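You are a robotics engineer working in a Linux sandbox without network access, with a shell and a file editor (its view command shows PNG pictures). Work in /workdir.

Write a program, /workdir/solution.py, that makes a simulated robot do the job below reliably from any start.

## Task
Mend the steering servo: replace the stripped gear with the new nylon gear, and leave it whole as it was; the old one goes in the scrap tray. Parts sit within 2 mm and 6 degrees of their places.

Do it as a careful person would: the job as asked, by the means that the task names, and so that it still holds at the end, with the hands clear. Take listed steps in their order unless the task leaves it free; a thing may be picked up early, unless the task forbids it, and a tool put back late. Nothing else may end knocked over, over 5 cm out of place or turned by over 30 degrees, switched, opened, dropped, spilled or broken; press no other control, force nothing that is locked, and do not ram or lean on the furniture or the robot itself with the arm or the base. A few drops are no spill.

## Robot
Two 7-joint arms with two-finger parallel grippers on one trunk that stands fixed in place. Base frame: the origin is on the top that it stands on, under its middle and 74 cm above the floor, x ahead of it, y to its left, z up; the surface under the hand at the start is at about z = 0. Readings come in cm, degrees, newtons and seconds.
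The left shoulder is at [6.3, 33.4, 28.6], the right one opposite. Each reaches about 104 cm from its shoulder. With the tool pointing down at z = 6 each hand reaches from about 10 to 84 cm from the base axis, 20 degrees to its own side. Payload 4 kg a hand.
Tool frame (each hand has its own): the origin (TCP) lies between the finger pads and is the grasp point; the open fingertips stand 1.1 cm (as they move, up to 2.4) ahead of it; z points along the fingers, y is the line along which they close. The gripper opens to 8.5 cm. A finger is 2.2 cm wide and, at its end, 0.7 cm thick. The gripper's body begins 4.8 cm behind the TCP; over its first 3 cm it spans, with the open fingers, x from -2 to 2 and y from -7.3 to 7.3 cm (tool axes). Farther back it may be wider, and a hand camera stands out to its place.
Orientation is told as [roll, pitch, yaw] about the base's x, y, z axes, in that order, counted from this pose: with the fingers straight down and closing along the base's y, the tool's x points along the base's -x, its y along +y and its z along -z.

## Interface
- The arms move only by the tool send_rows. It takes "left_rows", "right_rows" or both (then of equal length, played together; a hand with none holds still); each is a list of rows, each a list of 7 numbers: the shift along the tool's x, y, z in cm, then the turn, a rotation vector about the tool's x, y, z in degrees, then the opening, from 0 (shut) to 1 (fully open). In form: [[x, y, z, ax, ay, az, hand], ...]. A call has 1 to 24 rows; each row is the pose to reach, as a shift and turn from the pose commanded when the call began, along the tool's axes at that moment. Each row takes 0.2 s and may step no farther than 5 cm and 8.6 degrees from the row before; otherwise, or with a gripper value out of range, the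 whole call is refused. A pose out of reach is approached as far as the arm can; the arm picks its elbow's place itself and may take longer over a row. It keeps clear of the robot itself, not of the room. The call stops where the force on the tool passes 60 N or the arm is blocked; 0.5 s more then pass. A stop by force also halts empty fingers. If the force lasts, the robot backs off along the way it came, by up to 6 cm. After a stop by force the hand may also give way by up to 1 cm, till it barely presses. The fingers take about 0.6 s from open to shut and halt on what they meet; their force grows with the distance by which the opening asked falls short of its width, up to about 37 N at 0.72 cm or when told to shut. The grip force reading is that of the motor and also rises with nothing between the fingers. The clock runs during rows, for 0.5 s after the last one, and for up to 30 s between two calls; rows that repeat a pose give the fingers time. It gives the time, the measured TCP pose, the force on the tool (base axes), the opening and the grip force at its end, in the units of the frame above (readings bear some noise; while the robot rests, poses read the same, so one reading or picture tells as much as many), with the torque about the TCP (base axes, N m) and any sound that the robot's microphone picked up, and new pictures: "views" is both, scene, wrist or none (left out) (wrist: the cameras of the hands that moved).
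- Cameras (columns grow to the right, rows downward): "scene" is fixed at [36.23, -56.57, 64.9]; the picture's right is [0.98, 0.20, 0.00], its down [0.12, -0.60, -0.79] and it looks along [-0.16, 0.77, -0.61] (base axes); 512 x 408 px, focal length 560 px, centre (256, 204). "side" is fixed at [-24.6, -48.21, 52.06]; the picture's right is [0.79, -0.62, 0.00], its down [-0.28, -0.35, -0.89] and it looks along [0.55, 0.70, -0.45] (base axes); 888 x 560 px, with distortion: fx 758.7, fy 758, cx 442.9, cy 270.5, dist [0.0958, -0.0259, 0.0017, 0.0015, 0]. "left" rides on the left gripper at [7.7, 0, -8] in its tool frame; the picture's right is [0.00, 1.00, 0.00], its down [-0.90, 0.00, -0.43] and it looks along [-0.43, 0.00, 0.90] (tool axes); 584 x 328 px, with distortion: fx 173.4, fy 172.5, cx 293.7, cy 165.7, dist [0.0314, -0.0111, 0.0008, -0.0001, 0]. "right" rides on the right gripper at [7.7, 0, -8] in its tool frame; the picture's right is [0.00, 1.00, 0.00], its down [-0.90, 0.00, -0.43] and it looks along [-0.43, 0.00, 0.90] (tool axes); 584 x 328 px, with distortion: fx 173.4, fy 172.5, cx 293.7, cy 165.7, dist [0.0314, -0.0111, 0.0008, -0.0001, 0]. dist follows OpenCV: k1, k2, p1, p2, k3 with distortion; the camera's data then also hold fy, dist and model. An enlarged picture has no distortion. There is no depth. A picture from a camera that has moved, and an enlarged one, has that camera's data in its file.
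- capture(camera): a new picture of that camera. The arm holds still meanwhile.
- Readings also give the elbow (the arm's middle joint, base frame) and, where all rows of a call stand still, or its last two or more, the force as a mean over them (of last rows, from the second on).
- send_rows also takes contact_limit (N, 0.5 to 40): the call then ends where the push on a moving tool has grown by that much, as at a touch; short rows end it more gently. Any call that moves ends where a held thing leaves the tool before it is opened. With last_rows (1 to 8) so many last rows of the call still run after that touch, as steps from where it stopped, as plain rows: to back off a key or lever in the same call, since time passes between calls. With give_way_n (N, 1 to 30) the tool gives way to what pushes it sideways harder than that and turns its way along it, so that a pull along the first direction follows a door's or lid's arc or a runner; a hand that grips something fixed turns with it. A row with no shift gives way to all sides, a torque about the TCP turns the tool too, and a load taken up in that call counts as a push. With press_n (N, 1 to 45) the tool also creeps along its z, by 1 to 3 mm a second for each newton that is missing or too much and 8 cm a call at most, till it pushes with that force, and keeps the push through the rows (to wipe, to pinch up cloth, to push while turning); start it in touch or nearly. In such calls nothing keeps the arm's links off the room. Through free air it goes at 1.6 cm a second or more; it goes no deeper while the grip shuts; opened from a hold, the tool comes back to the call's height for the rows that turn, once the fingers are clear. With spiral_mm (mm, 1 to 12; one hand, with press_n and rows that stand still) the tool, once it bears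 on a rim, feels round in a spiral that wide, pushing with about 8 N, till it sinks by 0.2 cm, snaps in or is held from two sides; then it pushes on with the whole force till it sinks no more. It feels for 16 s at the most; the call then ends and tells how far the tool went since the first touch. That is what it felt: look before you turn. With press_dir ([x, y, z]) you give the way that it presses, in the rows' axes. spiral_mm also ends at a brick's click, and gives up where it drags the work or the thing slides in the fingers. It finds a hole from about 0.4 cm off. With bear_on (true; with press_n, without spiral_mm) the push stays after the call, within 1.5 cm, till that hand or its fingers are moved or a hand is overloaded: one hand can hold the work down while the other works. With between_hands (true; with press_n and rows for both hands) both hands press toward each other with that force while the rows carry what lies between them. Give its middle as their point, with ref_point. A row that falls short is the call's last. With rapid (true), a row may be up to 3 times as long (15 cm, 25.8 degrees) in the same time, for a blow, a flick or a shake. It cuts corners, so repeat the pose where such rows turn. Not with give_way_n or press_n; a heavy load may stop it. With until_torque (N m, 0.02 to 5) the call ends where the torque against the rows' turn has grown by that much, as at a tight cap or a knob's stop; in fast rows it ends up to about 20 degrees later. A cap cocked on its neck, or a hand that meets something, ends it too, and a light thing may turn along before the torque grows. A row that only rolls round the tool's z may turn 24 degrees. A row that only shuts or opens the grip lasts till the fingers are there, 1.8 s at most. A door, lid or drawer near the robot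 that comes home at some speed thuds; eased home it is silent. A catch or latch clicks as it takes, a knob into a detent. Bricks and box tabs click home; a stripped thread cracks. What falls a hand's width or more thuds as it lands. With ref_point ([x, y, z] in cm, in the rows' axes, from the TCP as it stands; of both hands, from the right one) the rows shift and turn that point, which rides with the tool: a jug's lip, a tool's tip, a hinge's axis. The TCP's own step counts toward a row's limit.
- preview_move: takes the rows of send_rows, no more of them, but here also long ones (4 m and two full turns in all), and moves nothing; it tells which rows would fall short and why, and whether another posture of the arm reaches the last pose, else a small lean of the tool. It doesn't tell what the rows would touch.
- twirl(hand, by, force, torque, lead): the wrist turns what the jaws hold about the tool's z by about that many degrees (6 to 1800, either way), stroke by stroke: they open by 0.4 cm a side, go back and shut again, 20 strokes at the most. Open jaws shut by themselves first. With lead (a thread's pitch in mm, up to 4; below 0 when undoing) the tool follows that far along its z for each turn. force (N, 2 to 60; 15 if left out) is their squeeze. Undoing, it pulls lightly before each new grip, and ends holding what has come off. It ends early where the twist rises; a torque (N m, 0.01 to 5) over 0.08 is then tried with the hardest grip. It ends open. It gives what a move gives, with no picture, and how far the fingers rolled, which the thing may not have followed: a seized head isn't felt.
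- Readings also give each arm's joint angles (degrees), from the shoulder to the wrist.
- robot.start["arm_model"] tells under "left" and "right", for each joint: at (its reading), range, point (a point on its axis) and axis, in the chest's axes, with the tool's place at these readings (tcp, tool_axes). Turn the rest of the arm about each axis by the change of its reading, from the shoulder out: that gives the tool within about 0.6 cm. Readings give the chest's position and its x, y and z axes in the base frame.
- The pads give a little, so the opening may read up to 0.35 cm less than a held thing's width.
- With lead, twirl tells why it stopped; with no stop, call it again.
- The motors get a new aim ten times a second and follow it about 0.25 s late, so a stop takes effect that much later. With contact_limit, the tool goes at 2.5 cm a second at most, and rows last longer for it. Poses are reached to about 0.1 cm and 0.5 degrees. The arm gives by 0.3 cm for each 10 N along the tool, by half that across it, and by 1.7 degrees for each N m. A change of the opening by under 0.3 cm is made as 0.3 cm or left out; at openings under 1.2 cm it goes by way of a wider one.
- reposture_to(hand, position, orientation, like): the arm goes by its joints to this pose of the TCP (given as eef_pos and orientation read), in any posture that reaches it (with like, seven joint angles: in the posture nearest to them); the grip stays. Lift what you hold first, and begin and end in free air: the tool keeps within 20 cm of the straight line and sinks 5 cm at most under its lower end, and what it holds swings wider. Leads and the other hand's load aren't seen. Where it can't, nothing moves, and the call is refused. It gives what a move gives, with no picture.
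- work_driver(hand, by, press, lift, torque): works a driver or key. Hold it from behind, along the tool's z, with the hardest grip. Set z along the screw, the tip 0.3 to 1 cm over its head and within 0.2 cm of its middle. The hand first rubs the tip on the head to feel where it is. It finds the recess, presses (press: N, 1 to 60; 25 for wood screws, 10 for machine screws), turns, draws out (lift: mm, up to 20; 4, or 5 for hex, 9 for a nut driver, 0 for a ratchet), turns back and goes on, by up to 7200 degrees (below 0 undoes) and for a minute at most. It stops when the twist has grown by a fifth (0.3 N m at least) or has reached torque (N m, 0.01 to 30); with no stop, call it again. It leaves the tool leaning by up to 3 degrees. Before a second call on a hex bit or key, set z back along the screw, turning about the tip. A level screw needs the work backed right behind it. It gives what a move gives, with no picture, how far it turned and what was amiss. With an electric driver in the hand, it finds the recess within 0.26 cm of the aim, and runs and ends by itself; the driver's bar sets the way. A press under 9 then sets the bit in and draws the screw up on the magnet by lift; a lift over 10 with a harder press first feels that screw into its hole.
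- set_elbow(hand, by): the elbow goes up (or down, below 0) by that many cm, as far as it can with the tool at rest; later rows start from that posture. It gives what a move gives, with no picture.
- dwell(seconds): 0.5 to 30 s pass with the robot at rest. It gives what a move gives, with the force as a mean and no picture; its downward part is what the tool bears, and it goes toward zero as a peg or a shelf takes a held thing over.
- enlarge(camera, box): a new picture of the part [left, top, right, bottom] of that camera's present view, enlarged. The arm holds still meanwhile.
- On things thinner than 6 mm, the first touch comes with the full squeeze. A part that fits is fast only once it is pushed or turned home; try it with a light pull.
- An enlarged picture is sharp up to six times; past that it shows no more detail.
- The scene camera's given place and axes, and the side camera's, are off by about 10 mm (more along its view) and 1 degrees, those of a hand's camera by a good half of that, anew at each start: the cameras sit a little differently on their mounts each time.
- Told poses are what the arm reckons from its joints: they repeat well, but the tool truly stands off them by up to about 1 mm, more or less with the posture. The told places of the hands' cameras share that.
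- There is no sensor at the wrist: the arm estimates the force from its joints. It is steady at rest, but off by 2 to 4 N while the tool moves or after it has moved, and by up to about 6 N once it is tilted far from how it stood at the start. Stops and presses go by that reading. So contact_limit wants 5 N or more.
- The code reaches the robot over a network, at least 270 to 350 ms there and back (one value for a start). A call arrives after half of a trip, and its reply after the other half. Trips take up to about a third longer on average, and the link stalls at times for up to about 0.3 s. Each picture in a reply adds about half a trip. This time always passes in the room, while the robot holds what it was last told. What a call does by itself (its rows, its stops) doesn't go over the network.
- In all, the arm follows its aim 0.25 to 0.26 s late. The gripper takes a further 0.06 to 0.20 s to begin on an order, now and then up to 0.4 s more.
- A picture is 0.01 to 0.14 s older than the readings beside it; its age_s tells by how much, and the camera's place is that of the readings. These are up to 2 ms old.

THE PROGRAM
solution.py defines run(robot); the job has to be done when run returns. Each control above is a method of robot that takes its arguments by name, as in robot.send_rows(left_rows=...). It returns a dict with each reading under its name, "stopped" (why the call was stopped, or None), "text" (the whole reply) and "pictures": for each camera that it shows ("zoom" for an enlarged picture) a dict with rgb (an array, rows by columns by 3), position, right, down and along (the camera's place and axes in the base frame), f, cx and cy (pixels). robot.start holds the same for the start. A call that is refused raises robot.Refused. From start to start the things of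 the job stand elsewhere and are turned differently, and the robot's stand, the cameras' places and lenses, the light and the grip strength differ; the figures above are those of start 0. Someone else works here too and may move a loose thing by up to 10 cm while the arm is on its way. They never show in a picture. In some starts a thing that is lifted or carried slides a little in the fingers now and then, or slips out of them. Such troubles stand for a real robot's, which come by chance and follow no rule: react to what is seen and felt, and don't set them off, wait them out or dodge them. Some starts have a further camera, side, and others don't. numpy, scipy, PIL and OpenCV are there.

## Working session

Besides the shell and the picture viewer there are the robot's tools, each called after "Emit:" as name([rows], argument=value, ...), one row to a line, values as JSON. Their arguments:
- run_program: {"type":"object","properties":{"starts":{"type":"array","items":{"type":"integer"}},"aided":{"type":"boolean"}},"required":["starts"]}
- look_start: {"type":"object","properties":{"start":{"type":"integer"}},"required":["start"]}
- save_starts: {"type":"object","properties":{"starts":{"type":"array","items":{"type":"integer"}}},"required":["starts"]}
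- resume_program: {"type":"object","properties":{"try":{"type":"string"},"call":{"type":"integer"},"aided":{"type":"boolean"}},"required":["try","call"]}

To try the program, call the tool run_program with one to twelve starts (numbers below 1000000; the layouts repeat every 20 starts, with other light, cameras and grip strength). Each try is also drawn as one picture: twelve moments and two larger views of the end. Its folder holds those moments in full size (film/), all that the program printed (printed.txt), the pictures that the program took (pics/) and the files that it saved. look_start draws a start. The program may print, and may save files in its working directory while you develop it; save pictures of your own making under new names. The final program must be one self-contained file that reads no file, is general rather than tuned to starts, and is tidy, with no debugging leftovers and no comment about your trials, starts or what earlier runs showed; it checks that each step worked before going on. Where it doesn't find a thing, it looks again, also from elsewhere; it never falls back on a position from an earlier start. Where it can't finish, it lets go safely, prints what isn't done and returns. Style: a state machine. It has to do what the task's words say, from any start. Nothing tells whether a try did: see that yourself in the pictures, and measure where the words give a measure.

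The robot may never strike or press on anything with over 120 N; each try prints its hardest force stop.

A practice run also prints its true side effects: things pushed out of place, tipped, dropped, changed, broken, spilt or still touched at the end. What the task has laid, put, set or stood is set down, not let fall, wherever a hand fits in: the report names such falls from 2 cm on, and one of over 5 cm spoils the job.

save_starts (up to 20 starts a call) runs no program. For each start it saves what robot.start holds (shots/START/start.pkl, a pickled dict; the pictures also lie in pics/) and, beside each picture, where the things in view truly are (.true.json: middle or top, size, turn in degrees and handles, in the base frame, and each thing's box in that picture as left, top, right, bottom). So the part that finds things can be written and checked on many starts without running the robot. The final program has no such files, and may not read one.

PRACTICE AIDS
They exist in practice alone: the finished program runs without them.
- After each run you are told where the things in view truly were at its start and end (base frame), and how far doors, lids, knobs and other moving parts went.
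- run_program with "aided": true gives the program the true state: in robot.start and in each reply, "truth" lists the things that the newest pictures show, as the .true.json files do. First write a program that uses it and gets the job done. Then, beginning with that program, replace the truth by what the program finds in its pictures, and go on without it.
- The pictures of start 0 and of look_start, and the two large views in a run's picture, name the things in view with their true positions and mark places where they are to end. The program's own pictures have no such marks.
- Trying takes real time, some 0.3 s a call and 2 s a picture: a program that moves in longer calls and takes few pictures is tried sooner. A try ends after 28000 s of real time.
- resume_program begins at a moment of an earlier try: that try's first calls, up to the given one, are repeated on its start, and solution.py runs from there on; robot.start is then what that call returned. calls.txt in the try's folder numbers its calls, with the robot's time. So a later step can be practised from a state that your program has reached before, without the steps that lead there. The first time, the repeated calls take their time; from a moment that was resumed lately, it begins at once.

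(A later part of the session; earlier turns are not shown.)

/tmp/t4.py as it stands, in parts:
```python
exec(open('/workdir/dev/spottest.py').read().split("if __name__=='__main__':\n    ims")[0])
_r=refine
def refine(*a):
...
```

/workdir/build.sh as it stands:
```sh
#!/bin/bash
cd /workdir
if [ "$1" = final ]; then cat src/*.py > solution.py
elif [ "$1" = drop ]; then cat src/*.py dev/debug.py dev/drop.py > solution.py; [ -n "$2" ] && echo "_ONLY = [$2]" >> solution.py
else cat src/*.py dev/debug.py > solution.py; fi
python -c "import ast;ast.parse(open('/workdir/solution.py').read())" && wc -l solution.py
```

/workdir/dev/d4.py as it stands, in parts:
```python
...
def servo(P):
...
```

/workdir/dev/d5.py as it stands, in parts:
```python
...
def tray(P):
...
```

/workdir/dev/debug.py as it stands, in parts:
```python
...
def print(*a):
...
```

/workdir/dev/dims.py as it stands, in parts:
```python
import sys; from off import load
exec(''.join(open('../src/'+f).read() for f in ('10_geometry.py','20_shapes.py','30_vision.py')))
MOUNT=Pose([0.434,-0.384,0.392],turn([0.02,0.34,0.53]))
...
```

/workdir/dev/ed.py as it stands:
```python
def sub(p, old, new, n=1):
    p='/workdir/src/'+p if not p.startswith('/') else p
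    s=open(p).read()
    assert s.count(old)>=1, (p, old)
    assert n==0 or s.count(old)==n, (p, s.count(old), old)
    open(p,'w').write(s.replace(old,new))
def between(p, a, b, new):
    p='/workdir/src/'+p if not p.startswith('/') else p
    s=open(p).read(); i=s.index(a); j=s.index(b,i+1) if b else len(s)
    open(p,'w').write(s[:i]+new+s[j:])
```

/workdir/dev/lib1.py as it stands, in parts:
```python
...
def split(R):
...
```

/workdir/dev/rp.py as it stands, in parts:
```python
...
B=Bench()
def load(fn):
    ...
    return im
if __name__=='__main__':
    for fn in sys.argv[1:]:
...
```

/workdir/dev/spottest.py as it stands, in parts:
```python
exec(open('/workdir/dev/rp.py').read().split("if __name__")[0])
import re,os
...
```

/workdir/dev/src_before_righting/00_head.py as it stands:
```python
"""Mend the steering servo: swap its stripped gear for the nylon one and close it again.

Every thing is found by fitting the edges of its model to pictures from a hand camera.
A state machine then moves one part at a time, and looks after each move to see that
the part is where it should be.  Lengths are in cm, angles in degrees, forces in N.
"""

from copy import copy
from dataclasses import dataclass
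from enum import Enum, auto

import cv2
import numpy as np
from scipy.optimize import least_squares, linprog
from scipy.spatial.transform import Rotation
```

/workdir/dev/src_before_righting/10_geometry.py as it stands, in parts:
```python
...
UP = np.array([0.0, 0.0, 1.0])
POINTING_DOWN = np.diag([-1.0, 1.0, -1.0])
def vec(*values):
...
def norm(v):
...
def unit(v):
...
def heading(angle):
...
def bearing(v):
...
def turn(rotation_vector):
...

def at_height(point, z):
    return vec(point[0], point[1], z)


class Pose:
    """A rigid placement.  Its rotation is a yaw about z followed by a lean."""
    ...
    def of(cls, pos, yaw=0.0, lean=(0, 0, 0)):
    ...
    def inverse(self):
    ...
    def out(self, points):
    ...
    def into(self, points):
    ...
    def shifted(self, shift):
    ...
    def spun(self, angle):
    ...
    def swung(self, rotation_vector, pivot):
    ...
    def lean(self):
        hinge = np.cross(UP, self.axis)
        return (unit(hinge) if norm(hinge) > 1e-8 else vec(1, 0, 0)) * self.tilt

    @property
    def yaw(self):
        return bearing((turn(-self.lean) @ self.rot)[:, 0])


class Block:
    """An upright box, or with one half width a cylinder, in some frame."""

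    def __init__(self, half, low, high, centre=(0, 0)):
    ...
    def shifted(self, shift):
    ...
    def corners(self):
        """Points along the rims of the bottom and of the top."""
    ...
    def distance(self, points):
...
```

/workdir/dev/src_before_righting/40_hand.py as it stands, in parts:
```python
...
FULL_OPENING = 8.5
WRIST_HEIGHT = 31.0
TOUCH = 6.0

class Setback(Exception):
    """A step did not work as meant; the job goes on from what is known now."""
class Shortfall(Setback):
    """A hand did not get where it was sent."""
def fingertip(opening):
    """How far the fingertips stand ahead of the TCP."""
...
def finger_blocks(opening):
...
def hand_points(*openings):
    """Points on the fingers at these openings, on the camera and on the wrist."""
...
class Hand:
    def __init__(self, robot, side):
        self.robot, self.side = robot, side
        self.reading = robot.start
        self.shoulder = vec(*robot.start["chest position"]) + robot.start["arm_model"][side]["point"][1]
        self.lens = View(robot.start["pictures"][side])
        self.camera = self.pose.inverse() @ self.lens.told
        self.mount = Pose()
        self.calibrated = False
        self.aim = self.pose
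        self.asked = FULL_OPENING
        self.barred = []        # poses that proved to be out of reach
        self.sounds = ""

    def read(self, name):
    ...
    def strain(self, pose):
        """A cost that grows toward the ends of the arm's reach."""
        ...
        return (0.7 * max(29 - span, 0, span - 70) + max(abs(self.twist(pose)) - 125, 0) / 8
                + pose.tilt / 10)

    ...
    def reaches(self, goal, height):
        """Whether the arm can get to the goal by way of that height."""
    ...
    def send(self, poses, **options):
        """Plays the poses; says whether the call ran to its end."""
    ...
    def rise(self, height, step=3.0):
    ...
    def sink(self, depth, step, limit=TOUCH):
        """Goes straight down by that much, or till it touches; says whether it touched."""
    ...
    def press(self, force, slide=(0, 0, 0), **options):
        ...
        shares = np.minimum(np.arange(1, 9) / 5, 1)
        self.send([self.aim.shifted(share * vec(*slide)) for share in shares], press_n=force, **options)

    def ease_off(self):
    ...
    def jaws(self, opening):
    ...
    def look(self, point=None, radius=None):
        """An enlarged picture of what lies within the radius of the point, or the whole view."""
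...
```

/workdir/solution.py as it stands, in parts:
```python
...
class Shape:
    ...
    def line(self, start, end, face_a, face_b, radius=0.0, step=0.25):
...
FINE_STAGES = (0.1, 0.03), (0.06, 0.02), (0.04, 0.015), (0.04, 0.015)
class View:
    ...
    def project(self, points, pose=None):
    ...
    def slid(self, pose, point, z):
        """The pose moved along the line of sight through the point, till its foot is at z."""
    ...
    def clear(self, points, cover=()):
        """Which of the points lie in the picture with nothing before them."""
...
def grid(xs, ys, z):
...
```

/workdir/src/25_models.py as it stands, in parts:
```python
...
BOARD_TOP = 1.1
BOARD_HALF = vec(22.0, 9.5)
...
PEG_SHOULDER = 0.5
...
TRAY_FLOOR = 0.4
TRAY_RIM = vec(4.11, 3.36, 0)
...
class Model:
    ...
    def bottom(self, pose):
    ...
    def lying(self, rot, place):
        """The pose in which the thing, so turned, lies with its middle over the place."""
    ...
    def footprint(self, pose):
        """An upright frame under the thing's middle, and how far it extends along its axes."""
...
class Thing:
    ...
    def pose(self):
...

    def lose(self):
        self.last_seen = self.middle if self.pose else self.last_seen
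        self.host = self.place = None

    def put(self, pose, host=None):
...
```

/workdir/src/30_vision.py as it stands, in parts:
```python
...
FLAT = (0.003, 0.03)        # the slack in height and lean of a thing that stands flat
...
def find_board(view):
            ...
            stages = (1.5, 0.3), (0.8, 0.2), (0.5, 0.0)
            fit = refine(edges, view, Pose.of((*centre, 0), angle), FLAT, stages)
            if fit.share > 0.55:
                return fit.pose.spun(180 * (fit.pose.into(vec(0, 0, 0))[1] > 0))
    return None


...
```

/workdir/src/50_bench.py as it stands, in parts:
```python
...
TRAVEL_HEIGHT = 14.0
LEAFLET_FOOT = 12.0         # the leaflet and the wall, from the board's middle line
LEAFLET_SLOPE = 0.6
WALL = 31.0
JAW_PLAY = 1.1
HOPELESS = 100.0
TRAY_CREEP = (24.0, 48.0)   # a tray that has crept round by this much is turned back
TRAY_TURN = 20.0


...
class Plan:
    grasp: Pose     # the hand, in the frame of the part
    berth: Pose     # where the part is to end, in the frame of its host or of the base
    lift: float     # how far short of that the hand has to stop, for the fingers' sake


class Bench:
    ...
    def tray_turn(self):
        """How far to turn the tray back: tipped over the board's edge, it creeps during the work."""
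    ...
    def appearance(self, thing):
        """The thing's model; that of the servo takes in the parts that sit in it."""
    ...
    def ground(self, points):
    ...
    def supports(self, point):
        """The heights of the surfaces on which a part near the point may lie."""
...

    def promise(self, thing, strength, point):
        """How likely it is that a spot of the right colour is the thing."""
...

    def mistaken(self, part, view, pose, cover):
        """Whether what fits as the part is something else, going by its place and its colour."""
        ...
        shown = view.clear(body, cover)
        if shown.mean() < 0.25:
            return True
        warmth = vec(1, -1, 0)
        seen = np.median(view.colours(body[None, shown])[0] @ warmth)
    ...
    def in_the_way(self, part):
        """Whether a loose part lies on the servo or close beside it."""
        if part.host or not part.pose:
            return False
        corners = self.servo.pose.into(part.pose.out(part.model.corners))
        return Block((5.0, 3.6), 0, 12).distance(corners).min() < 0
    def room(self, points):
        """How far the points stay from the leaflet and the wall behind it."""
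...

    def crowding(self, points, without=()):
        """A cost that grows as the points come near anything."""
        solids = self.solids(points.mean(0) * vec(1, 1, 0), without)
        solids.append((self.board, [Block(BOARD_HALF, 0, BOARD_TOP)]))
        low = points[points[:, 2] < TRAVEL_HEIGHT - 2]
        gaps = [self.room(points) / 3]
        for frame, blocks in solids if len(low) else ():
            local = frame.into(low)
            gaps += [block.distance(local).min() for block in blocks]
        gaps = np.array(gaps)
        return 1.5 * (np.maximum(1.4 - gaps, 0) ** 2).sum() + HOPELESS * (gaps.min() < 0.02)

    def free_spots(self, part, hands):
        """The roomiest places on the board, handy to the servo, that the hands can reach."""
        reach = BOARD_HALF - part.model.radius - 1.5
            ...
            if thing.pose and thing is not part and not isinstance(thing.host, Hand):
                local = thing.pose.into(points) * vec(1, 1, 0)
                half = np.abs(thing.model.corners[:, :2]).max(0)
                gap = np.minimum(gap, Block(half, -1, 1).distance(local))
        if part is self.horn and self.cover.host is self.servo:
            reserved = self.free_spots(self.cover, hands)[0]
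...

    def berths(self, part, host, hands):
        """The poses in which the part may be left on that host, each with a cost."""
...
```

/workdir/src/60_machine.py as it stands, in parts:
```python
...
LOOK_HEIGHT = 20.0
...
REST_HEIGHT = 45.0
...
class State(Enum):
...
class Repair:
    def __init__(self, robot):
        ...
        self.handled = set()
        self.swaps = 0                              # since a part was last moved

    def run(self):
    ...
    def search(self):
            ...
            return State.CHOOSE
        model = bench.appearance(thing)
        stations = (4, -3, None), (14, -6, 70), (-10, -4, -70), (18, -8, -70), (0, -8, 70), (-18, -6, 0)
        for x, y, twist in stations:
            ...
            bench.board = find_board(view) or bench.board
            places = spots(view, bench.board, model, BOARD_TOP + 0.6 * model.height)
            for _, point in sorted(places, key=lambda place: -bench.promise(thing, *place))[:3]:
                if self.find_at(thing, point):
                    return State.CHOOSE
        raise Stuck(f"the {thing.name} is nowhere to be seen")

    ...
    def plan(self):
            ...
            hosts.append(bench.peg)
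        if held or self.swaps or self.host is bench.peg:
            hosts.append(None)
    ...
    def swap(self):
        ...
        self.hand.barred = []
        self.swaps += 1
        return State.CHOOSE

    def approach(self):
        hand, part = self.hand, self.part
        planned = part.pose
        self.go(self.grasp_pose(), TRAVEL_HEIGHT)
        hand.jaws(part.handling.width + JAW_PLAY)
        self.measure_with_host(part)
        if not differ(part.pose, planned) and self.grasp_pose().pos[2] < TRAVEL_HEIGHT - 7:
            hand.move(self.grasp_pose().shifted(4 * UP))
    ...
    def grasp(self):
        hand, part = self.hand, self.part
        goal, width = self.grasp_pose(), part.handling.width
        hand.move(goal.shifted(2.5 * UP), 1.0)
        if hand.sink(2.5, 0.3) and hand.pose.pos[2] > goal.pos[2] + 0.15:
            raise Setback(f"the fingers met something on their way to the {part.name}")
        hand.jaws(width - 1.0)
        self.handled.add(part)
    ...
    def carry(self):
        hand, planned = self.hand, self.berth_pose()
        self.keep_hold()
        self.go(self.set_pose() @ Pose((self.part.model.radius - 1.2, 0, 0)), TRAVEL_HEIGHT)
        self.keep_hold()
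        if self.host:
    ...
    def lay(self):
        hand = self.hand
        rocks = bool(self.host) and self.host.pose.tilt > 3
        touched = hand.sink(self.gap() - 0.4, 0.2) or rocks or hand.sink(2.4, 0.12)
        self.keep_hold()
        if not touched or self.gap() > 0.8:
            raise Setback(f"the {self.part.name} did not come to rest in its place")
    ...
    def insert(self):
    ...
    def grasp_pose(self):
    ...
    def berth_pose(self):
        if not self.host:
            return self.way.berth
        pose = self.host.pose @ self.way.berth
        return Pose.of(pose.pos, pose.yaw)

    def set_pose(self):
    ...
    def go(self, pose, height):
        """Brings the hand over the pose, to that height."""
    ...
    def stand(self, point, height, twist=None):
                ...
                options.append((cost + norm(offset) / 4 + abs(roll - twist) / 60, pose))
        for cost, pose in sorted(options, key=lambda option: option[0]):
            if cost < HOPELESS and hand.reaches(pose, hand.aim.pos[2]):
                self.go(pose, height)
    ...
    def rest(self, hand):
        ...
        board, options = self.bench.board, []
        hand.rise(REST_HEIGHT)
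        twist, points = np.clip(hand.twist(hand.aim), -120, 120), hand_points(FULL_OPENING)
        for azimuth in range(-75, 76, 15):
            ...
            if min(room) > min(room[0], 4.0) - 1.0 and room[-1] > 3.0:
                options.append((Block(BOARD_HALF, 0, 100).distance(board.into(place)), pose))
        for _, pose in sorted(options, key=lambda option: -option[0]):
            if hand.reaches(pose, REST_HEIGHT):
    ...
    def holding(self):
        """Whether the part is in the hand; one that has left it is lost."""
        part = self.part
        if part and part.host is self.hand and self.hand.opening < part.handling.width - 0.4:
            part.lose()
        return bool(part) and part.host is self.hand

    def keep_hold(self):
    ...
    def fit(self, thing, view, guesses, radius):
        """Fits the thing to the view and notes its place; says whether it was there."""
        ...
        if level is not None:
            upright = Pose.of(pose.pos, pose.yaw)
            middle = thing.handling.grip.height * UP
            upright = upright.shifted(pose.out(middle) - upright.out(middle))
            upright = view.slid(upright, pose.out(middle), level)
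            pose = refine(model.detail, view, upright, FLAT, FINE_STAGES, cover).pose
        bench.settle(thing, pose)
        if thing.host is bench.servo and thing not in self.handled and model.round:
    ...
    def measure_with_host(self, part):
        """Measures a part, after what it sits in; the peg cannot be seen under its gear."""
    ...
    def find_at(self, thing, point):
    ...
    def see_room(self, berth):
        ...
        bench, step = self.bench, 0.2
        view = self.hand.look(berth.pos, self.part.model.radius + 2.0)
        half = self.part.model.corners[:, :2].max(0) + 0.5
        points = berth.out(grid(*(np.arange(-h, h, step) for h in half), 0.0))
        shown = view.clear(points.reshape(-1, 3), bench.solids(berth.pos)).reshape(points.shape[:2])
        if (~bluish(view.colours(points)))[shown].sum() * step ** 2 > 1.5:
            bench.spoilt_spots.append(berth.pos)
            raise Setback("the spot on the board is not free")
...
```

```bash
cd /workdir && cat > /tmp/e6.py <<'EOF'
import sys; sys.path.insert(0,'/workdir/dev')
from ed import *
V='30_vision.py'
sub(V,'''            fit = refine(edges, view, Pose.of((*centre, 0), angle), FLAT, stages)
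            if fit.share > 0.55:
                return fit.pose.spun(180 * (fit.pose.into(vec(0, 0, 0))[1] > 0))
''','''            fit = refine(edges, view, Pose.of((*centre, 0), angle), (1.0, FLAT[1]), stages)
            if fit.share > 0.55:
                board = Pose.of(at_height(fit.pose.pos, 0), fit.pose.yaw)
                return board.spun(180 * (board.into(vec(0, 0, 0))[1] > 0))
''')
EOF
python /tmp/e6.py; python /tmp/t4.py | grep share | head -6; python dev/spottest.py | grep -v '^\['
```

```text
   share 0.82 [36.11  9.89 -1.06] yaw 50.3 tilt 0.0
   share 0.87 [36.08 10.66 -0.97] yaw 50.2 tilt 0.0
   share 0.88 [36.11 10.67 -0.96] yaw 50.2 tilt 0.0
   share 0.86 [30.29  6.31 -0.62] yaw 92.1 tilt 0.0
   share 0.81 [30.39  7.26 -0.53] yaw 92.0 tilt 0.0
   share 0.81 [30.37  7.26 -0.5 ] yaw 91.9 tilt 0.0
024_start122 044_zoom.json 62 [(10, np.float64(0.21))]
024_start122 053_zoom.json 56 [(10, np.float64(0.21))]
024_start122 063_zoom.json 55 [(11, np.float64(0.2))]
024_start122 155_zoom.json 56 [(35, np.float64(0.12))]
024_start122 171_zoom.json 67 [(10, np.float64(0.28))]
024_start122 187_zoom.json 58 [(12, np.float64(0.22))]
024_start127 042_zoom.json 67 []
024_start127 051_zoom.json 60 []
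024_start127 061_zoom.json 61 []
024_start127 150_zoom.json 56 [(11, np.float64(0.25))]
024_start127 167_zoom.json 56 [(1, np.float64(0.37))]
024_start127 184_zoom.json 61 [(21, np.float64(0.17))]
024_start128 043_zoom.json 55 []
024_start128 052_zoom.json 53 []
024_start128 062_zoom.json 51 []
024_start128 242_zoom.json 40 [(16, np.float64(0.18))]
024_start128 257_zoom.json 55 [(15, np.float64(0.19))]
024_start128 272_zoom.json 54 [(12, np.float64(0.18))]
024_start128 289_zoom.json 36 [(4, np.float64(0.23))]
```

View /tmp/m.png

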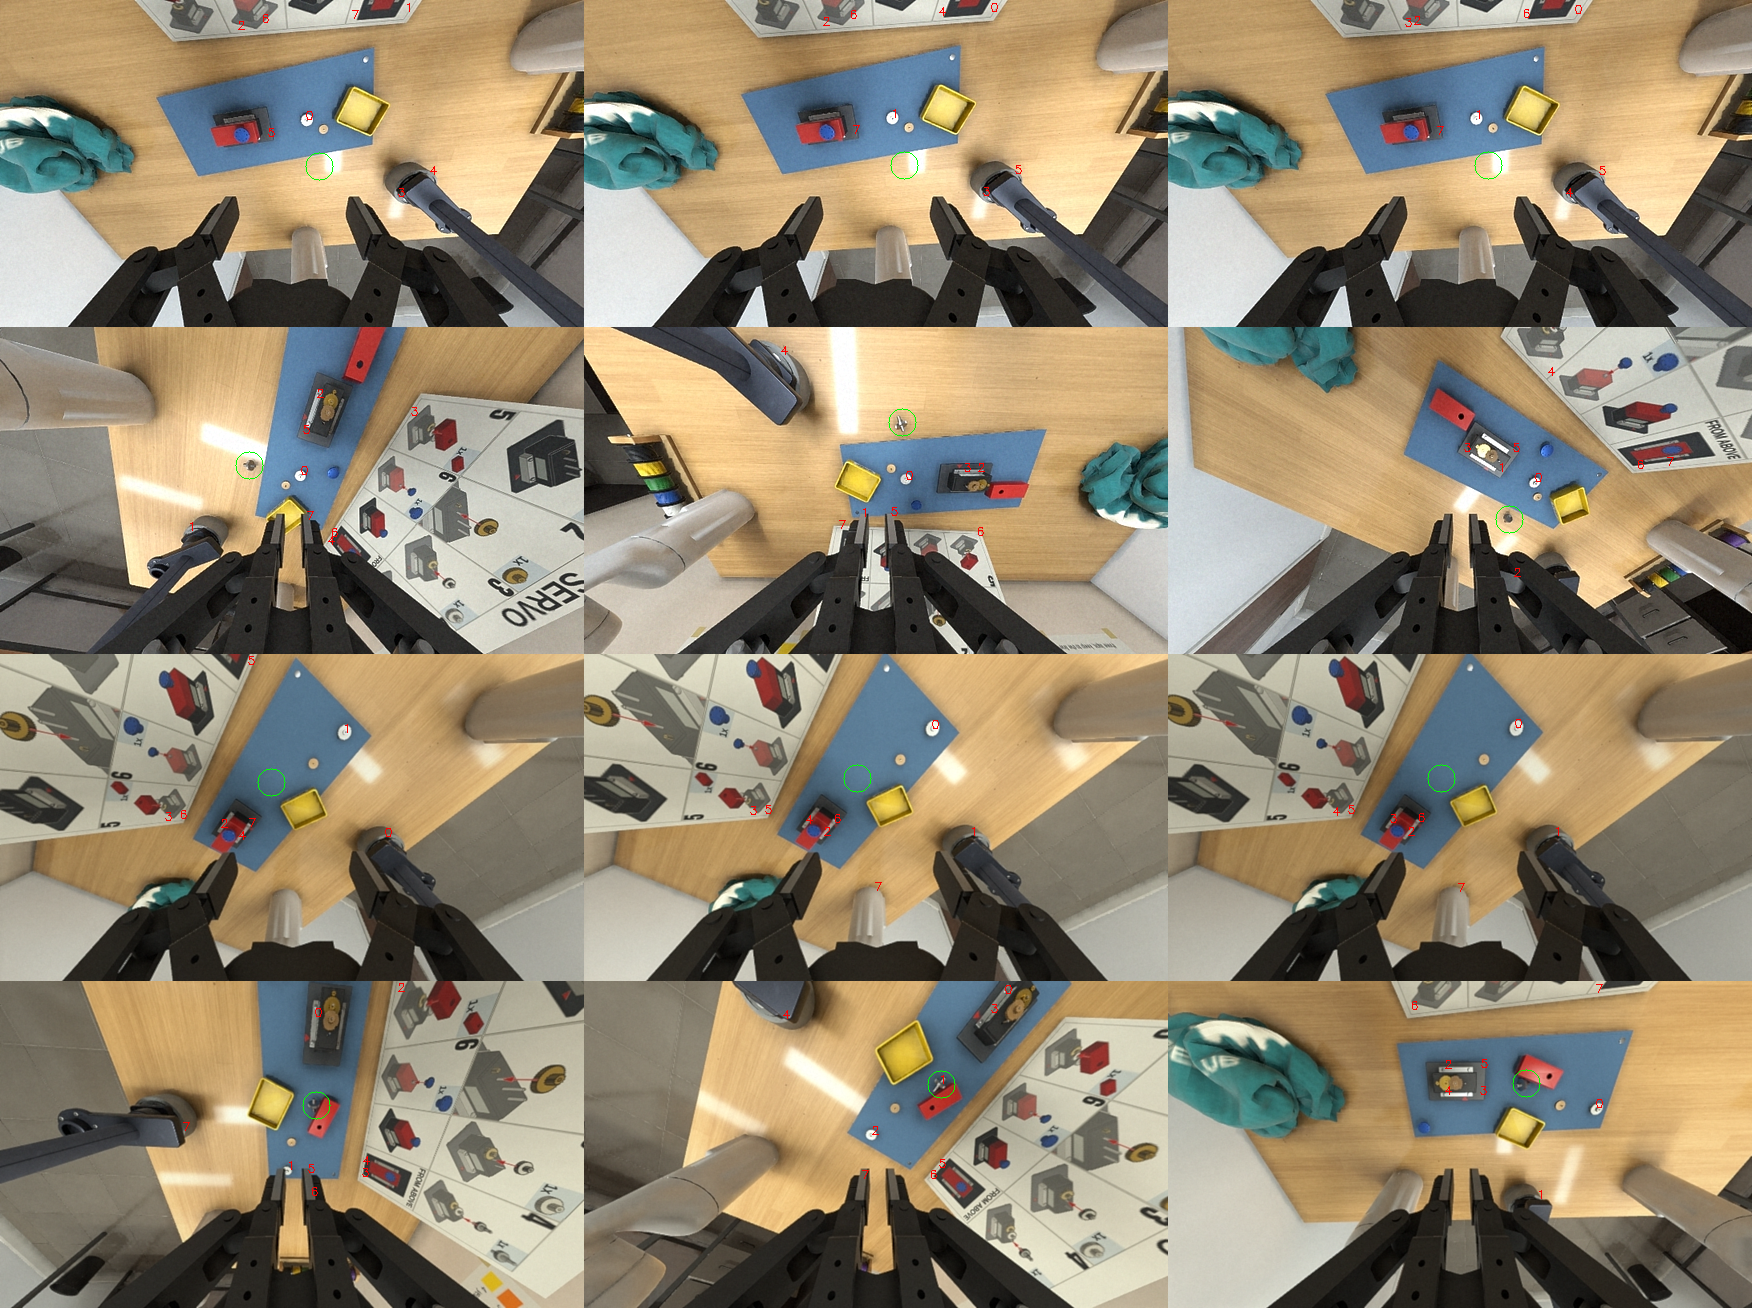

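```bash
cd /workdir && cat > /tmp/e7.py <<'EOF'
import sys; sys.path.insert(0,'/workdir/dev')
from ed import *
G='10_geometry.py'; B='50_bench.py'; S='60_machine.py'; H='40_hand.py'
sub(G,'''def at_height(''','''def least_turn(start, end):
    """The rotation vector that takes one direction to the other."""
    hinge = np.cross(start, end)
    angle = np.degrees(np.arctan2(norm(hinge), start @ end))
    return (unit(hinge) if norm(hinge) > 1e-8 else vec(1, 0, 0)) * angle


def at_height(''')
sub(G,'''        hinge = np.cross(UP, self.axis)
        return (unit(hinge) if norm(hinge) > 1e-8 else vec(1, 0, 0)) * self.tilt
''','''        return least_turn(UP, self.axis)
''')
sub(G,'''        return bearing((turn(-self.lean) @ self.rot)[:, 0])
''','''        return bearing((turn(-self.lean) @ self.rot)[:, 0])

    @property
    def upright(self):
        return Pose.of(self.pos, self.yaw)
''')

sub(B,'''JAW_PLAY = 1.1
''','''JAW_PLAY = 1.1
TIPPED = 8.0                # a part that leans more than this is not upright
PIN_LEAN = 26.0             # how far the hand may lean when it sets a part on a pin
MOST_LEAN = 63              # and how far at all
''')
sub(B,'''    grasp: Pose     # the hand, in the frame of the part
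    berth: Pose     # where the part is to end, in the frame of its host or of the base
''','''    grasp: Pose     # the hand, in the frame of the part
    width: float    # the part's, between the fingers
    berth: Pose     # where the part is to end, in the upright frame of its host or of the base
''')
between(B,"    def promise(","    def mistaken(",'''    def promise(self, thing, view, point):
        """How likely the thing is to be at a spot of its colour."""
        foot = view.ground(view.project(point), BOARD_TOP)
        taken = not view.clear(foot[None], self.solids(foot, [thing]))[0]
        off_limits = self.board.into(point)[1] > LEAFLET_FOOT or norm(foot[:2]) < TRUNK
        far = 0.0 if thing.last_seen is None else norm((point - thing.last_seen)[:2])
        return np.exp(-far / 20) * (0.25 if taken else 1.0) * (0.15 if off_limits else 1.0)

''')
sub(B,"WALL = 31.0\n","WALL = 31.0\nTRUNK = 9.0                 # the radius of the robot's foot\n")
sub(B,'''        if shown.mean() < 0.25:
            return True
''','''        buried = part.model.round and any(
            block.distance(frame.into(body)).min() < -0.3 for frame, blocks in cover for block in blocks)
        if shown.mean() < 0.4 or buried:
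            return True
''')
sub(B,'''        """Whether a loose part lies on the servo or close beside it."""
        if part.host or not part.pose:
            return False
''','''        """Whether a loose part lies on the servo or close beside it, or a good one in the tray."""
        if part.host or not part.pose:
            return part.host is self.tray and part is not self.stripped
''')
between(B,"    def crowding(","    def free_spots(",'''    def crowding(self, points, without=()):
        """A cost that grows as the points come near anything, or stray low over unknown ground."""
        solids = self.solids(at_height(points[points[:, 2].argmin()], 0), without)
        solids.append((self.board, [Block(BOARD_HALF, 0, BOARD_TOP)]))
        low = points[points[:, 2] < TRAVEL_HEIGHT - 2]
        gaps = [self.room(points) / 3, points[:, 2].min()]
        for frame, blocks in solids if len(low) else ():
            local = frame.into(low)
            gaps += [block.distance(local).min() for block in blocks]
        gaps = np.array(gaps)
        astray = (np.abs(self.board.into(low[low[:, 2] < 9])[:, :2]) - BOARD_HALF - 6).max(initial=0)
        return 1.5 * (np.maximum(1.4 - gaps, 0) ** 2).sum() + astray / 2 + HOPELESS * (gaps.min() < 0.02)

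''')
sub(B,'''                local = thing.pose.into(points) * vec(1, 1, 0)
                half = np.abs(thing.model.corners[:, :2]).max(0)
                gap = np.minimum(gap, Block(half, -1, 1).distance(local))
''','''                frame, half = thing.model.footprint(thing.pose)
                gap = np.minimum(gap, Block(half, -20, 20).distance(frame.into(points)))
''')
between(B,"    def berths(",None,'''    def berths(self, part, host, places, hold):
        """The poses in which the part, so held, may be left on that host, each with a cost."""
        if part is self.tray:
            return [(0.0, part.pose.spun(self.tray_turn()))]
        if host is self.servo:
            home = self.servo.pose @ part.home
            return [(2.0 * bool(spin % part.handling.alike), home.spun(spin))
                    for spin in np.arange(0, 360, part.handling.pitch)]
        berths = []
        for tilt in (0,) if host is self.peg else part.model.tilts:
            no_gain = tilt > max(part.pose.tilt - 20, 0) and not isinstance(part.host, Hand)
            cost = 0.0 if host else tilt / 15 + 40 * no_gain
            for pitch in {tilt, -tilt % 360}:
                lean = least_turn(hold.rot[2], turn((0, pitch, 0)) @ UP)
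                if norm(lean) <= MOST_LEAN:
                    pose = part.model.lying(turn(lean) @ hold.rot.T, 0 * UP)
                    berths += [(cost + rank, place @ pose) for rank, place in places]
        return berths

    def stances(self, part, grip):
        """Frames at the grip, as upright as may be, along whose y the fingers can close."""
        pose = part.pose
        if part is self.tray:
            return [pose @ Pose.of(at_height(TRAY_RIM * heading(wall), grip.height), wall + spin)
                    for wall in range(0, 360, 90) for spin in (90, -90)]
        if not part.model.round:
            spins = grip.spin + vec(0, 180)
        elif pose.tilt < TIPPED:
            spins = np.arange(0, 360, 10) - part.home.yaw
        elif pose.tilt < 180 - TIPPED:
            spins = bearing(pose.rot[2]) + vec(0, 180)
        else:
            spins = np.arange(0, 360, 30)
        lines = [line for line in heading(spins + 90) @ pose.rot.T if abs(line[2]) < 0.5]
        return [Pose(pose.out(grip.height * UP), np.stack([x, y, np.cross(x, y)], 1))
                for y in lines for x in [unit(np.cross(y, UP))]]

    def grasps(self, part, grip):
        """The poses in which a hand may take the part by that grip, each with a cost."""
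        pose, fingers = part.pose, finger_blocks(grip.width)
        tips = np.vstack([fingers[1].corners(), fingers[4].corners()])
        floors = (UP, part.model.bottom(pose) + grip.floor), (pose.axis, pose.pos @ pose.axis + 0.2)
        leans = range(-MOST_LEAN, MOST_LEAN + 1, 7) if self.tipped(part) else (0, 12, -12, 22, -22)
        grasps = []
        for frame, lean in product(self.stances(part, grip), leans):
            frame, options = frame @ Pose(rot=turn((0, lean, 0))), []
            for shift in (0, 0.4, -0.4, 0.75, -0.75):
                grasp = frame @ Pose((shift, 0, fingertip(grip.width) - grip.depth))
                lift = max([0.0] + [(level - (grasp.out(tips) @ up).min()) / (grasp.axis @ up)
                                    for up, level in floors if grasp.axis @ up > 0.4])
                if lift < grip.depth - 0.1:
                    options.append((1.2 * abs(shift) + 4 * lift, grasp.shifted(lift * grasp.axis)))
            grasps += cheapest(options)[:1 if self.tipped(part) else 3]
        return grasps

    def tipped(self, part):
        return part is not self.tray and part.pose.tilt > TIPPED

    def plan(self, hand, part, host, hands):
        """The best way for the hand to take the part to the host, or None if there is none."""
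        held, on_pin = part.host is hand, host in (self.servo, self.peg)
        if held:
            width, grasps = hand.asked + SQUEEZE, [(0.0, hand.pose)]
        else:
            for grip in filter(None, (part.handling.grip, part.handling.spare)):
                width, grasps = grip.width, self.grasps(part, grip)
                if grasps:
                    break
        points, known = hand_points(width, part.clear_opening(width)), {}

        def judge(pose):
            """The cost of having the hand there, and its twist."""
            key = (*np.round(pose.pos, 1), *np.round(pose.rot[:2].ravel() * 30))
            if key not in known:
                crowding = self.crowding(pose.out(points), [part])
                known[key] = hand.strain(pose) + crowding, hand.twist(pose)
            return known[key]

        def next_cost(berth):
            """What it will cost to take up again a part that is left tipped."""
            place, lean = berth.out(part.model.middle) + 2 * UP, 35 * unit(berth.lean)
            return min(judge(Pose.of(place, bearing(berth.axis) + spin, lean))[0] for spin in (0, 180))

        if host:
            spots = [host.pose.out((PEG_SHOULDER if host is self.peg else TRAY_FLOOR + 0.4) * UP)]
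        else:
            spots = self.free_spots(part, hands)
        places = [(rank, Pose.of(spot, yaw)) for rank, spot in enumerate(spots) for yaw in range(0, 360, 20)]
        may_drop = not (part.handling.snaps and on_pin) if held else self.tipped(part) and not on_pin
        twist, options = hand.twist(hand.aim), []
        if not held:
            grasps = [(extra + judge(grasp)[0] + abs(judge(grasp)[1] - twist) / 150, grasp)
                      for extra, grasp in grasps]
        for grasp_cost, grasp in cheapest(grasps)[:160]:
            hold, twist = part.pose.inverse() @ grasp, hand.twist(grasp)
            for extra, berth in self.berths(part, host, places, hold):
                if not host and part is not self.tray and berth.tilt > TIPPED:
                    extra += next_cost(berth) / 2
                for lift in (0.0, 0.3, 0.6, 0.9) if may_drop else (0.0,):
                    goal = berth.shifted(lift * UP) @ hold
                    if not on_pin or goal.tilt < PIN_LEAN:
                        cost, goal_twist = judge(goal)
                        total = grasp_cost + extra + 4 * lift + cost + abs(goal_twist - twist) / 150
                        options.append((total, grasp, goal, Plan(hold, width, berth, lift)))
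        for _, grasp, goal, way in cheapest(options):
            if (held or hand.reaches(grasp, TRAVEL_HEIGHT)) and hand.reaches(goal, TRAVEL_HEIGHT):
                way.berth = host.pose.upright.inverse() @ way.berth if host else way.berth
                return way
        return None


def cheapest(options):
    """The options that are not hopeless, by their cost, which is their first item."""
    return sorted((option for option in options if option[0] < HOPELESS), key=lambda option: option[0])
''')
sub('00_head.py',"from enum import Enum, auto\n","from enum import Enum, auto\nfrom itertools import product\n")
sub('25_models.py','''    def lose(self):''','''    def clear_opening(self, width):
        """The opening at which the fingers are clear of the thing, if they grip it at that width."""
        return min(max(width, self.handling.grip.width) + JAW_PLAY, FULL_OPENING)

    def lose(self):''')
sub(B,"JAW_PLAY = 1.1\n","")
sub(H,"WRIST_HEIGHT = 31.0\n","JAW_PLAY = 1.1      # the fingers go round a part so much wider than it\nSQUEEZE = 1.0       # and are told to close so much narrower\nWRIST_HEIGHT = 31.0\n")
sub(H,"+ pose.tilt / 10)","+ pose.tilt / 10 + (max(pose.tilt - 20, 0) / 15) ** 2)")
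sub(H,'''            self.aim = self.pose
        raise Shortfall(''','''            self.aim = self.pose
        self.barred.append(goal)
        raise Shortfall(''')
sub(H,'''        self.send([self.aim.shifted(share * vec(*slide)) for share in shares], press_n=force, **options)''',
'''        self.send([self.aim.shifted(share * vec(*slide)) for share in shares], press_n=force,
                  press_dir=(POINTING_DOWN @ -self.aim.rot[2]).tolist(), **options)''')
sub(H,"# poses that proved to be out of reach","# poses that the hand could not get to")

sub(S,'''        model = bench.appearance(thing)
        stations =''','''        model, tried = bench.appearance(thing), []
        stations =''')
sub(S,'''            places = spots(view, bench.board, model, BOARD_TOP + 0.6 * model.height)
            for _, point in sorted(places, key=lambda place: -bench.promise(thing, *place))[:3]:
                if self.find_at(thing, point):
                    return State.CHOOSE
''','''            places = []
            for strength, point in spots(view, bench.board, model, BOARD_TOP + 0.6 * model.height):
                tries = sum(norm(point - other) < 2.5 for other in tried)
                places.append((-strength * bench.promise(thing, view, point) / (1 + tries), point))
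            for _, point in cheapest(places)[:3]:
                if self.find_at(thing, point):
                    return State.CHOOSE
                tried.append(point)
''')
sub(S,"        if held or self.swaps or self.host is bench.peg:","        if held or self.swaps or self.host is bench.peg or bench.tipped(self.part):")
sub(S,'''        self.swaps += 1
''','''        self.swaps += 1
        if not self.part.host:
            self.part.lose()
''')
sub(S,'''        hand.jaws(part.handling.width + JAW_PLAY)
        self.measure_with_host(part)
        if not differ''','''        hand.jaws(part.clear_opening(self.way.width))
        self.measure_with_host(part)
        if not differ''')
sub(S,"goal, width = self.grasp_pose(), part.handling.width","goal, width = self.grasp_pose(), self.way.width")
sub(S,'''            raise Setback(f"the fingers met''','''            hand.barred.append(goal)
            raise Setback(f"the fingers met''')
sub(S,"hand.jaws(width - 1.0)","hand.jaws(width - SQUEEZE)")
sub(S,'''        self.go(self.set_pose() @ Pose((self.part.model.radius - 1.2, 0, 0)), TRAVEL_HEIGHT)
''','''        radius = self.part.model.radius
        hanging = radius if max(self.part.pose.tilt, planned.tilt) > 45 else 0.0
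        self.go(self.set_pose() @ Pose((radius - 1.2, 0, 0)), TRAVEL_HEIGHT + hanging)
''')
sub(S,"        hand, planned = self.hand, self.berth_pose()\n","        planned = self.berth_pose()\n")
sub(S,'''        hand = self.hand
        rocks = bool(self.host) and self.host.pose.tilt > 3
        touched = hand.sink(self.gap() - 0.4, 0.2) or rocks or hand.sink(2.4, 0.12)
        self.keep_hold()
        if not touched or self.gap() > 0.8:''','''        hand, lift = self.hand, self.way.lift
        rocks = bool(self.host) and self.host.pose.tilt > 3
        down = hand.sink(self.gap() - 0.4, 0.2) or rocks or hand.sink(0.4 if lift else 2.4, 0.12) or lift
        self.keep_hold()
        if not down or self.gap() > 0.8:''')
sub(S,'''        hand.jaws(part.handling.width + JAW_PLAY)
        hand.rise(hand.aim.pos[2] + 2.5, 0.6)''','''        hand.jaws(part.clear_opening(self.way.width))
        hand.rise(hand.aim.pos[2] + 2.5, 0.6)''')
sub(S,"        self.swaps = 0\n        return","        self.swaps, hand.barred = 0, []\n        return")
sub(S,'''        if not self.host:
            return self.way.berth
        pose = self.host.pose @ self.way.berth
        return Pose.of(pose.pos, pose.yaw)
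''','''        return self.host.pose.upright @ self.way.berth if self.host else self.way.berth
''')
sub(S,'''        for cost, pose in sorted(options, key=lambda option: option[0]):
            if cost < HOPELESS and hand.reaches(pose, hand.aim.pos[2]):''','''        for _, pose in cheapest(options):
            if hand.reaches(pose, hand.aim.pos[2]):''')
sub(S,"        hand.rise(REST_HEIGHT)\n","        hand.rise(LOOK_HEIGHT)\n")
sub(S,'''                options.append((Block(BOARD_HALF, 0, 100).distance(board.into(place)), pose))
        for _, pose in sorted(options, key=lambda option: -option[0]):''','''                options.append((-Block(BOARD_HALF, 0, 100).distance(board.into(place)), pose))
        for _, pose in cheapest(options):''')
sub(S,'''        part = self.part
        if part and part.host is self.hand and self.hand.opening < part.handling.width - 0.4:
            part.lose()
        return bool(part) and part.host is self.hand
''','''        hand, part = self.hand, self.part
        if part and part.host is hand and hand.opening < hand.asked + SQUEEZE - 0.4:
            part.lose()
        return bool(part) and part.host is hand
''')
sub(S,'''            upright = Pose.of(pose.pos, pose.yaw)
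            middle = thing.handling.grip.height * UP
            upright = upright.shifted(pose.out(middle) - upright.out(middle))
            upright = view.slid(upright, pose.out(middle), level)
            pose = refine(model.detail, view, upright, FLAT, FINE_STAGES, cover).pose
''','''            middle = pose.out(thing.handling.grip.height * UP)
            upright = view.slid(pose.swung(-pose.lean, middle), middle, level)
            pose = refine(model.detail, view, upright, FLAT, FINE_STAGES, cover).pose
        elif thing in bench.parts:
            middle = pose.out(model.middle)
            hover = model.bottom(pose) - bench.ground(middle)
            pose = view.slid(pose, middle, pose.pos[2] - hover) if hover < 0.4 else pose
''')
sub(S,'''        half = self.part.model.corners[:, :2].max(0) + 0.5
        points = berth.out(grid(*(np.arange(-h, h, step) for h in half), 0.0))
        shown = view.clear(points.reshape(-1, 3), bench.solids(berth.pos)).reshape(points.shape[:2])''',
'''        points = spot.out(grid(*(np.arange(-h, h, step) for h in half + 0.5), 0.0))
        shown = view.clear(points.reshape(-1, 3), bench.solids(spot.pos)).reshape(points.shape[:2])''')
sub(S,'''        view = self.hand.look(berth.pos, self.part.model.radius + 2.0)
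''','''        spot, half = self.part.model.footprint(berth)
        view = self.hand.look(spot.pos, self.part.model.radius + 2.0)
''')
sub(S,"bench.spoilt_spots.append(berth.pos)","bench.spoilt_spots.append(spot.pos)")
EOF
python /tmp/e7.py && ./build.sh && grep -n "handling.width\|\.resting" solution.py
```

```text
1867 solution.py
```

```bash
cd /workdir && cat > /tmp/e8.py <<'EOF'
import sys; sys.path.insert(0,'/workdir/dev')
from ed import *
S='60_machine.py'
sub(S,'''        elif thing in bench.parts:
            middle = pose.out(model.middle)
            hover = model.bottom(pose) - bench.ground(middle)
            pose = view.slid(pose, middle, pose.pos[2] - hover) if hover < 0.4 else pose
''','''        elif thing in bench.parts and pose.tilt > TIPPED:
            middle = pose.out(model.middle)
            hover = min(model.bottom(pose) - vec(*bench.supports(middle)), key=abs)
            pose = view.slid(pose, middle, pose.pos[2] - hover) if abs(hover) < 0.45 else pose
''')
EOF
python /tmp/e8.py; cat > dev/plantest.py <<'EOF'
exec(open('/workdir/dev/rp.py').read().split("if __name__")[0])
class R: start=pickle.load(open('/workdir/shots/2/start.pkl','rb'))
hand=Hand(R,'right'); hand.reaches=lambda *a:True
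B.board=Pose.of((35.8,9.6,0),-129.9); B.servo.put(Pose.of((40,15,1.1),-130)); B.tray.put(Pose.of((24,-3,1.1),18)); B.peg.put(Pose((27,7,1.1)))
B.nylon.put(Pose((30.4,4.9,1.1)))
def pitch(p): return np.degrees(np.arctan2(-p.rot[2,0],p.rot[2,2]))
def show(part,host,rot,spot=(31,12,1.1)):
    for p in (B.horn,B.cover,B.output): p.lose()
    part.put(part.model.lying(rot,vec(*spot))); print('==',part.name,'tilt %.0f'%part.pose.tilt)
    for k in range(5):
        t=time.time()
        for h in dict.fromkeys([host,None]):
            w=B.plan(hand,part,h,[hand])
            if w: break
        if not w: print('  NO WAY'); break
        g=part.pose@w.grasp; b=h.pose.upright@w.berth if h else w.berth; goal=b@w.grasp
        print('  -> %s w %.2f pick pitch %.0f z %.2f; place pitch %.0f z %.2f lift %.1f tilt %.0f at %s; centre in hand %s  %.1fs'%(h and h.name,w.width,pitch(g),g.pos[2],pitch(goal),goal.pos[2],w.lift,b.tilt,b.out(part.model.middle),w.grasp.into(part.handling.grip.height*UP)+fingertip(w.width)*UP,time.time()-t))
        if h: break
        fall={66:34,78:50}.get(round(b.tilt),round(b.tilt))
        part.put(part.model.lying(turn(unit(b.lean)*(fall-b.tilt))@b.rot,at_height(b.out(part.model.middle),1.1)))
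    part.lose()
T=lambda yaw,tilt,h=0: turn(yaw*UP)@turn(tilt*heading(h))
show(B.horn,B.servo,T(20,180)); show(B.horn,B.servo,T(70,50)); show(B.output,B.servo,T(10,115),(21,11,0)); show(B.output,B.servo,T(100,180))
show(B.stripped,B.tray,T(100,138)); show(B.stripped,B.tray,T(100,180))
show(B.nylon,B.servo,T(0,180)); show(B.nylon,B.servo,T(200,34)); show(B.nylon,B.servo,T(200,90)); show(B.nylon,B.servo,T(200,0))
show(B.cover,B.servo,T(50,180),(30,8,1.1)); show(B.cover,B.servo,T(50,90),(30,8,1.1)); show(B.cover,B.servo,T(50,0),(30,8,1.1))
EOF
python dev/plantest.py
```

```text
== servo horn tilt 180
  -> None w 1.28 pick pitch 56 z 3.94; place pitch -46 z 3.22 lift 0.6 tilt 78 at [47.96 24.5   2.32]; centre in hand [ 1.4  -0.   -0.21]  2.9s
  -> servo w 2.58 pick pitch 28 z 3.95; place pitch -22 z 10.71 lift 0.0 tilt 0 at [38.91 13.7   8.52]; centre in hand [0.   0.   0.46]  0.0s
== servo horn tilt 50
  -> servo w 2.58 pick pitch 28 z 3.95; place pitch -22 z 10.71 lift 0.0 tilt 0 at [38.91 13.7   8.52]; centre in hand [-0.    0.    0.46]  0.1s
== output gear tilt 115
  -> None w 2.30 pick pitch 42 z 2.84; place pitch -16 z 3.90 lift 0.0 tilt 57 at [47.62 24.3   2.47]; centre in hand [0.4 0.  0.6]  4.4s
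  -> servo w 2.30 pick pitch 35 z 3.89; place pitch -22 z 8.59 lift 0.0 tilt 0 at [38.91 13.7   7.12]; centre in hand [0.   0.   0.44]  0.1s
== output gear tilt 180
  -> None w 2.30 pick pitch 35 z 4.54; place pitch -30 z 3.90 lift 0.0 tilt 115 at [47.62 24.3   2.2 ]; centre in hand [0.  0.  0.6]  4.2s
  -> None w 2.30 pick pitch 21 z 4.02; place pitch -37 z 3.72 lift 0.0 tilt 57 at [47.62 24.3   2.47]; centre in hand [ 0.  -0.   0.6]  4.1s
  -> servo w 2.30 pick pitch 35 z 3.89; place pitch -22 z 8.59 lift 0.0 tilt 0 at [38.91 13.7   7.12]; centre in hand [0.   0.   0.44]  0.1s
== stripped gear tilt 138
  -> scrap tray w 2.30 pick pitch -0 z 4.03; place pitch 0 z 4.83 lift 0.0 tilt 138 at [24.   -3.    2.85]; centre in hand [ 0.   -0.    0.48]  2.3s
== stripped gear tilt 180
  -> scrap tray w 2.30 pick pitch -0 z 3.91; place pitch -0 z 4.71 lift 0.0 tilt 180 at [24.  -3.   2.7]; centre in hand [0.   0.   0.48]  1.9s
== nylon gear tilt 180
  -> None w 2.30 pick pitch 14 z 3.89; place pitch -28 z 3.84 lift 0.0 tilt 138 at [34.14  4.28  2.05]; centre in hand [0.   0.   0.45]  4.7s
  -> None w 2.30 pick pitch 35 z 3.92; place pitch -37 z 3.63 lift 0.3 tilt 66 at [34.14  4.28  2.38]; centre in hand [0.4  0.   0.48]  4.0s
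  -> servo w 2.30 pick pitch 14 z 3.95; place pitch -20 z 8.32 lift 0.0 tilt 0 at [40.  15.   6.3]; centre in hand [-0.4   0.    0.28]  0.1s
== nylon gear tilt 34
  -> servo w 2.30 pick pitch -28 z 3.99; place pitch 6 z 8.19 lift 0.0 tilt 0 at [40.  15.   6.3]; centre in hand [-0.4  -0.    0.35]  0.2s
== nylon gear tilt 90
  -> None w 2.30 pick pitch -7 z 4.26; place pitch 17 z 4.17 lift 0.0 tilt 66 at [34.14  4.28  2.38]; centre in hand [-0.   -0.    0.48]  3.9s
  -> servo w 2.30 pick pitch -35 z 3.99; place pitch -1 z 8.12 lift 0.0 tilt 0 at [40.  15.   6.3]; centre in hand [-0.75 -0.    0.48]  0.2s
== nylon gear tilt 0
  -> servo w 2.30 pick pitch -0 z 3.71; place pitch -0 z 8.11 lift 0.0 tilt 0 at [40.  15.   6.3]; centre in hand [-0.4  -0.    0.48]  0.5s
== gear cover tilt 180
  -> None w 3.50 pick pitch 42 z 3.75; place pitch -48 z 5.61 lift 0.0 tilt 90 at [34.29  2.71  5.11]; centre in hand [ 0.75 -0.    0.72]  2.0s
  -> None w 3.50 pick pitch 42 z 5.81; place pitch -48 z 3.77 lift 0.3 tilt 0 at [32.44  7.52  2.31]; centre in hand [-0.4 -0.   1. ]  3.4s
  -> servo w 3.50 pick pitch 0 z 3.90; place pitch 0 z 7.98 lift 0.0 tilt 0 at [40.13 15.15  6.38]; centre in hand [ 0.4 -0.   1. ]  0.0s
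== gear cover tilt 90
  -> None w 8.02 pick pitch -35 z 2.99; place pitch 55 z 2.98 lift 0.3 tilt 0 at [34.29  2.71  2.31]; centre in hand [ 0.24 -0.    0.96]  3.4s
  -> servo w 3.50 pick pitch -0 z 3.90; place pitch -0 z 7.98 lift 0.0 tilt 0 at [40.13 15.15  6.38]; centre in hand [-0. -0.  1.]  0.0s
== gear cover tilt 0
  -> servo w 3.50 pick pitch -0 z 3.90; place pitch -0 z 7.98 lift 0.0 tilt 0 at [40.13 15.15  6.38]; centre in hand [-0.4  0.   1. ]  0.0s
```

```bash
cd /workdir && ./build.sh drop
```

```text
1887 solution.py
```

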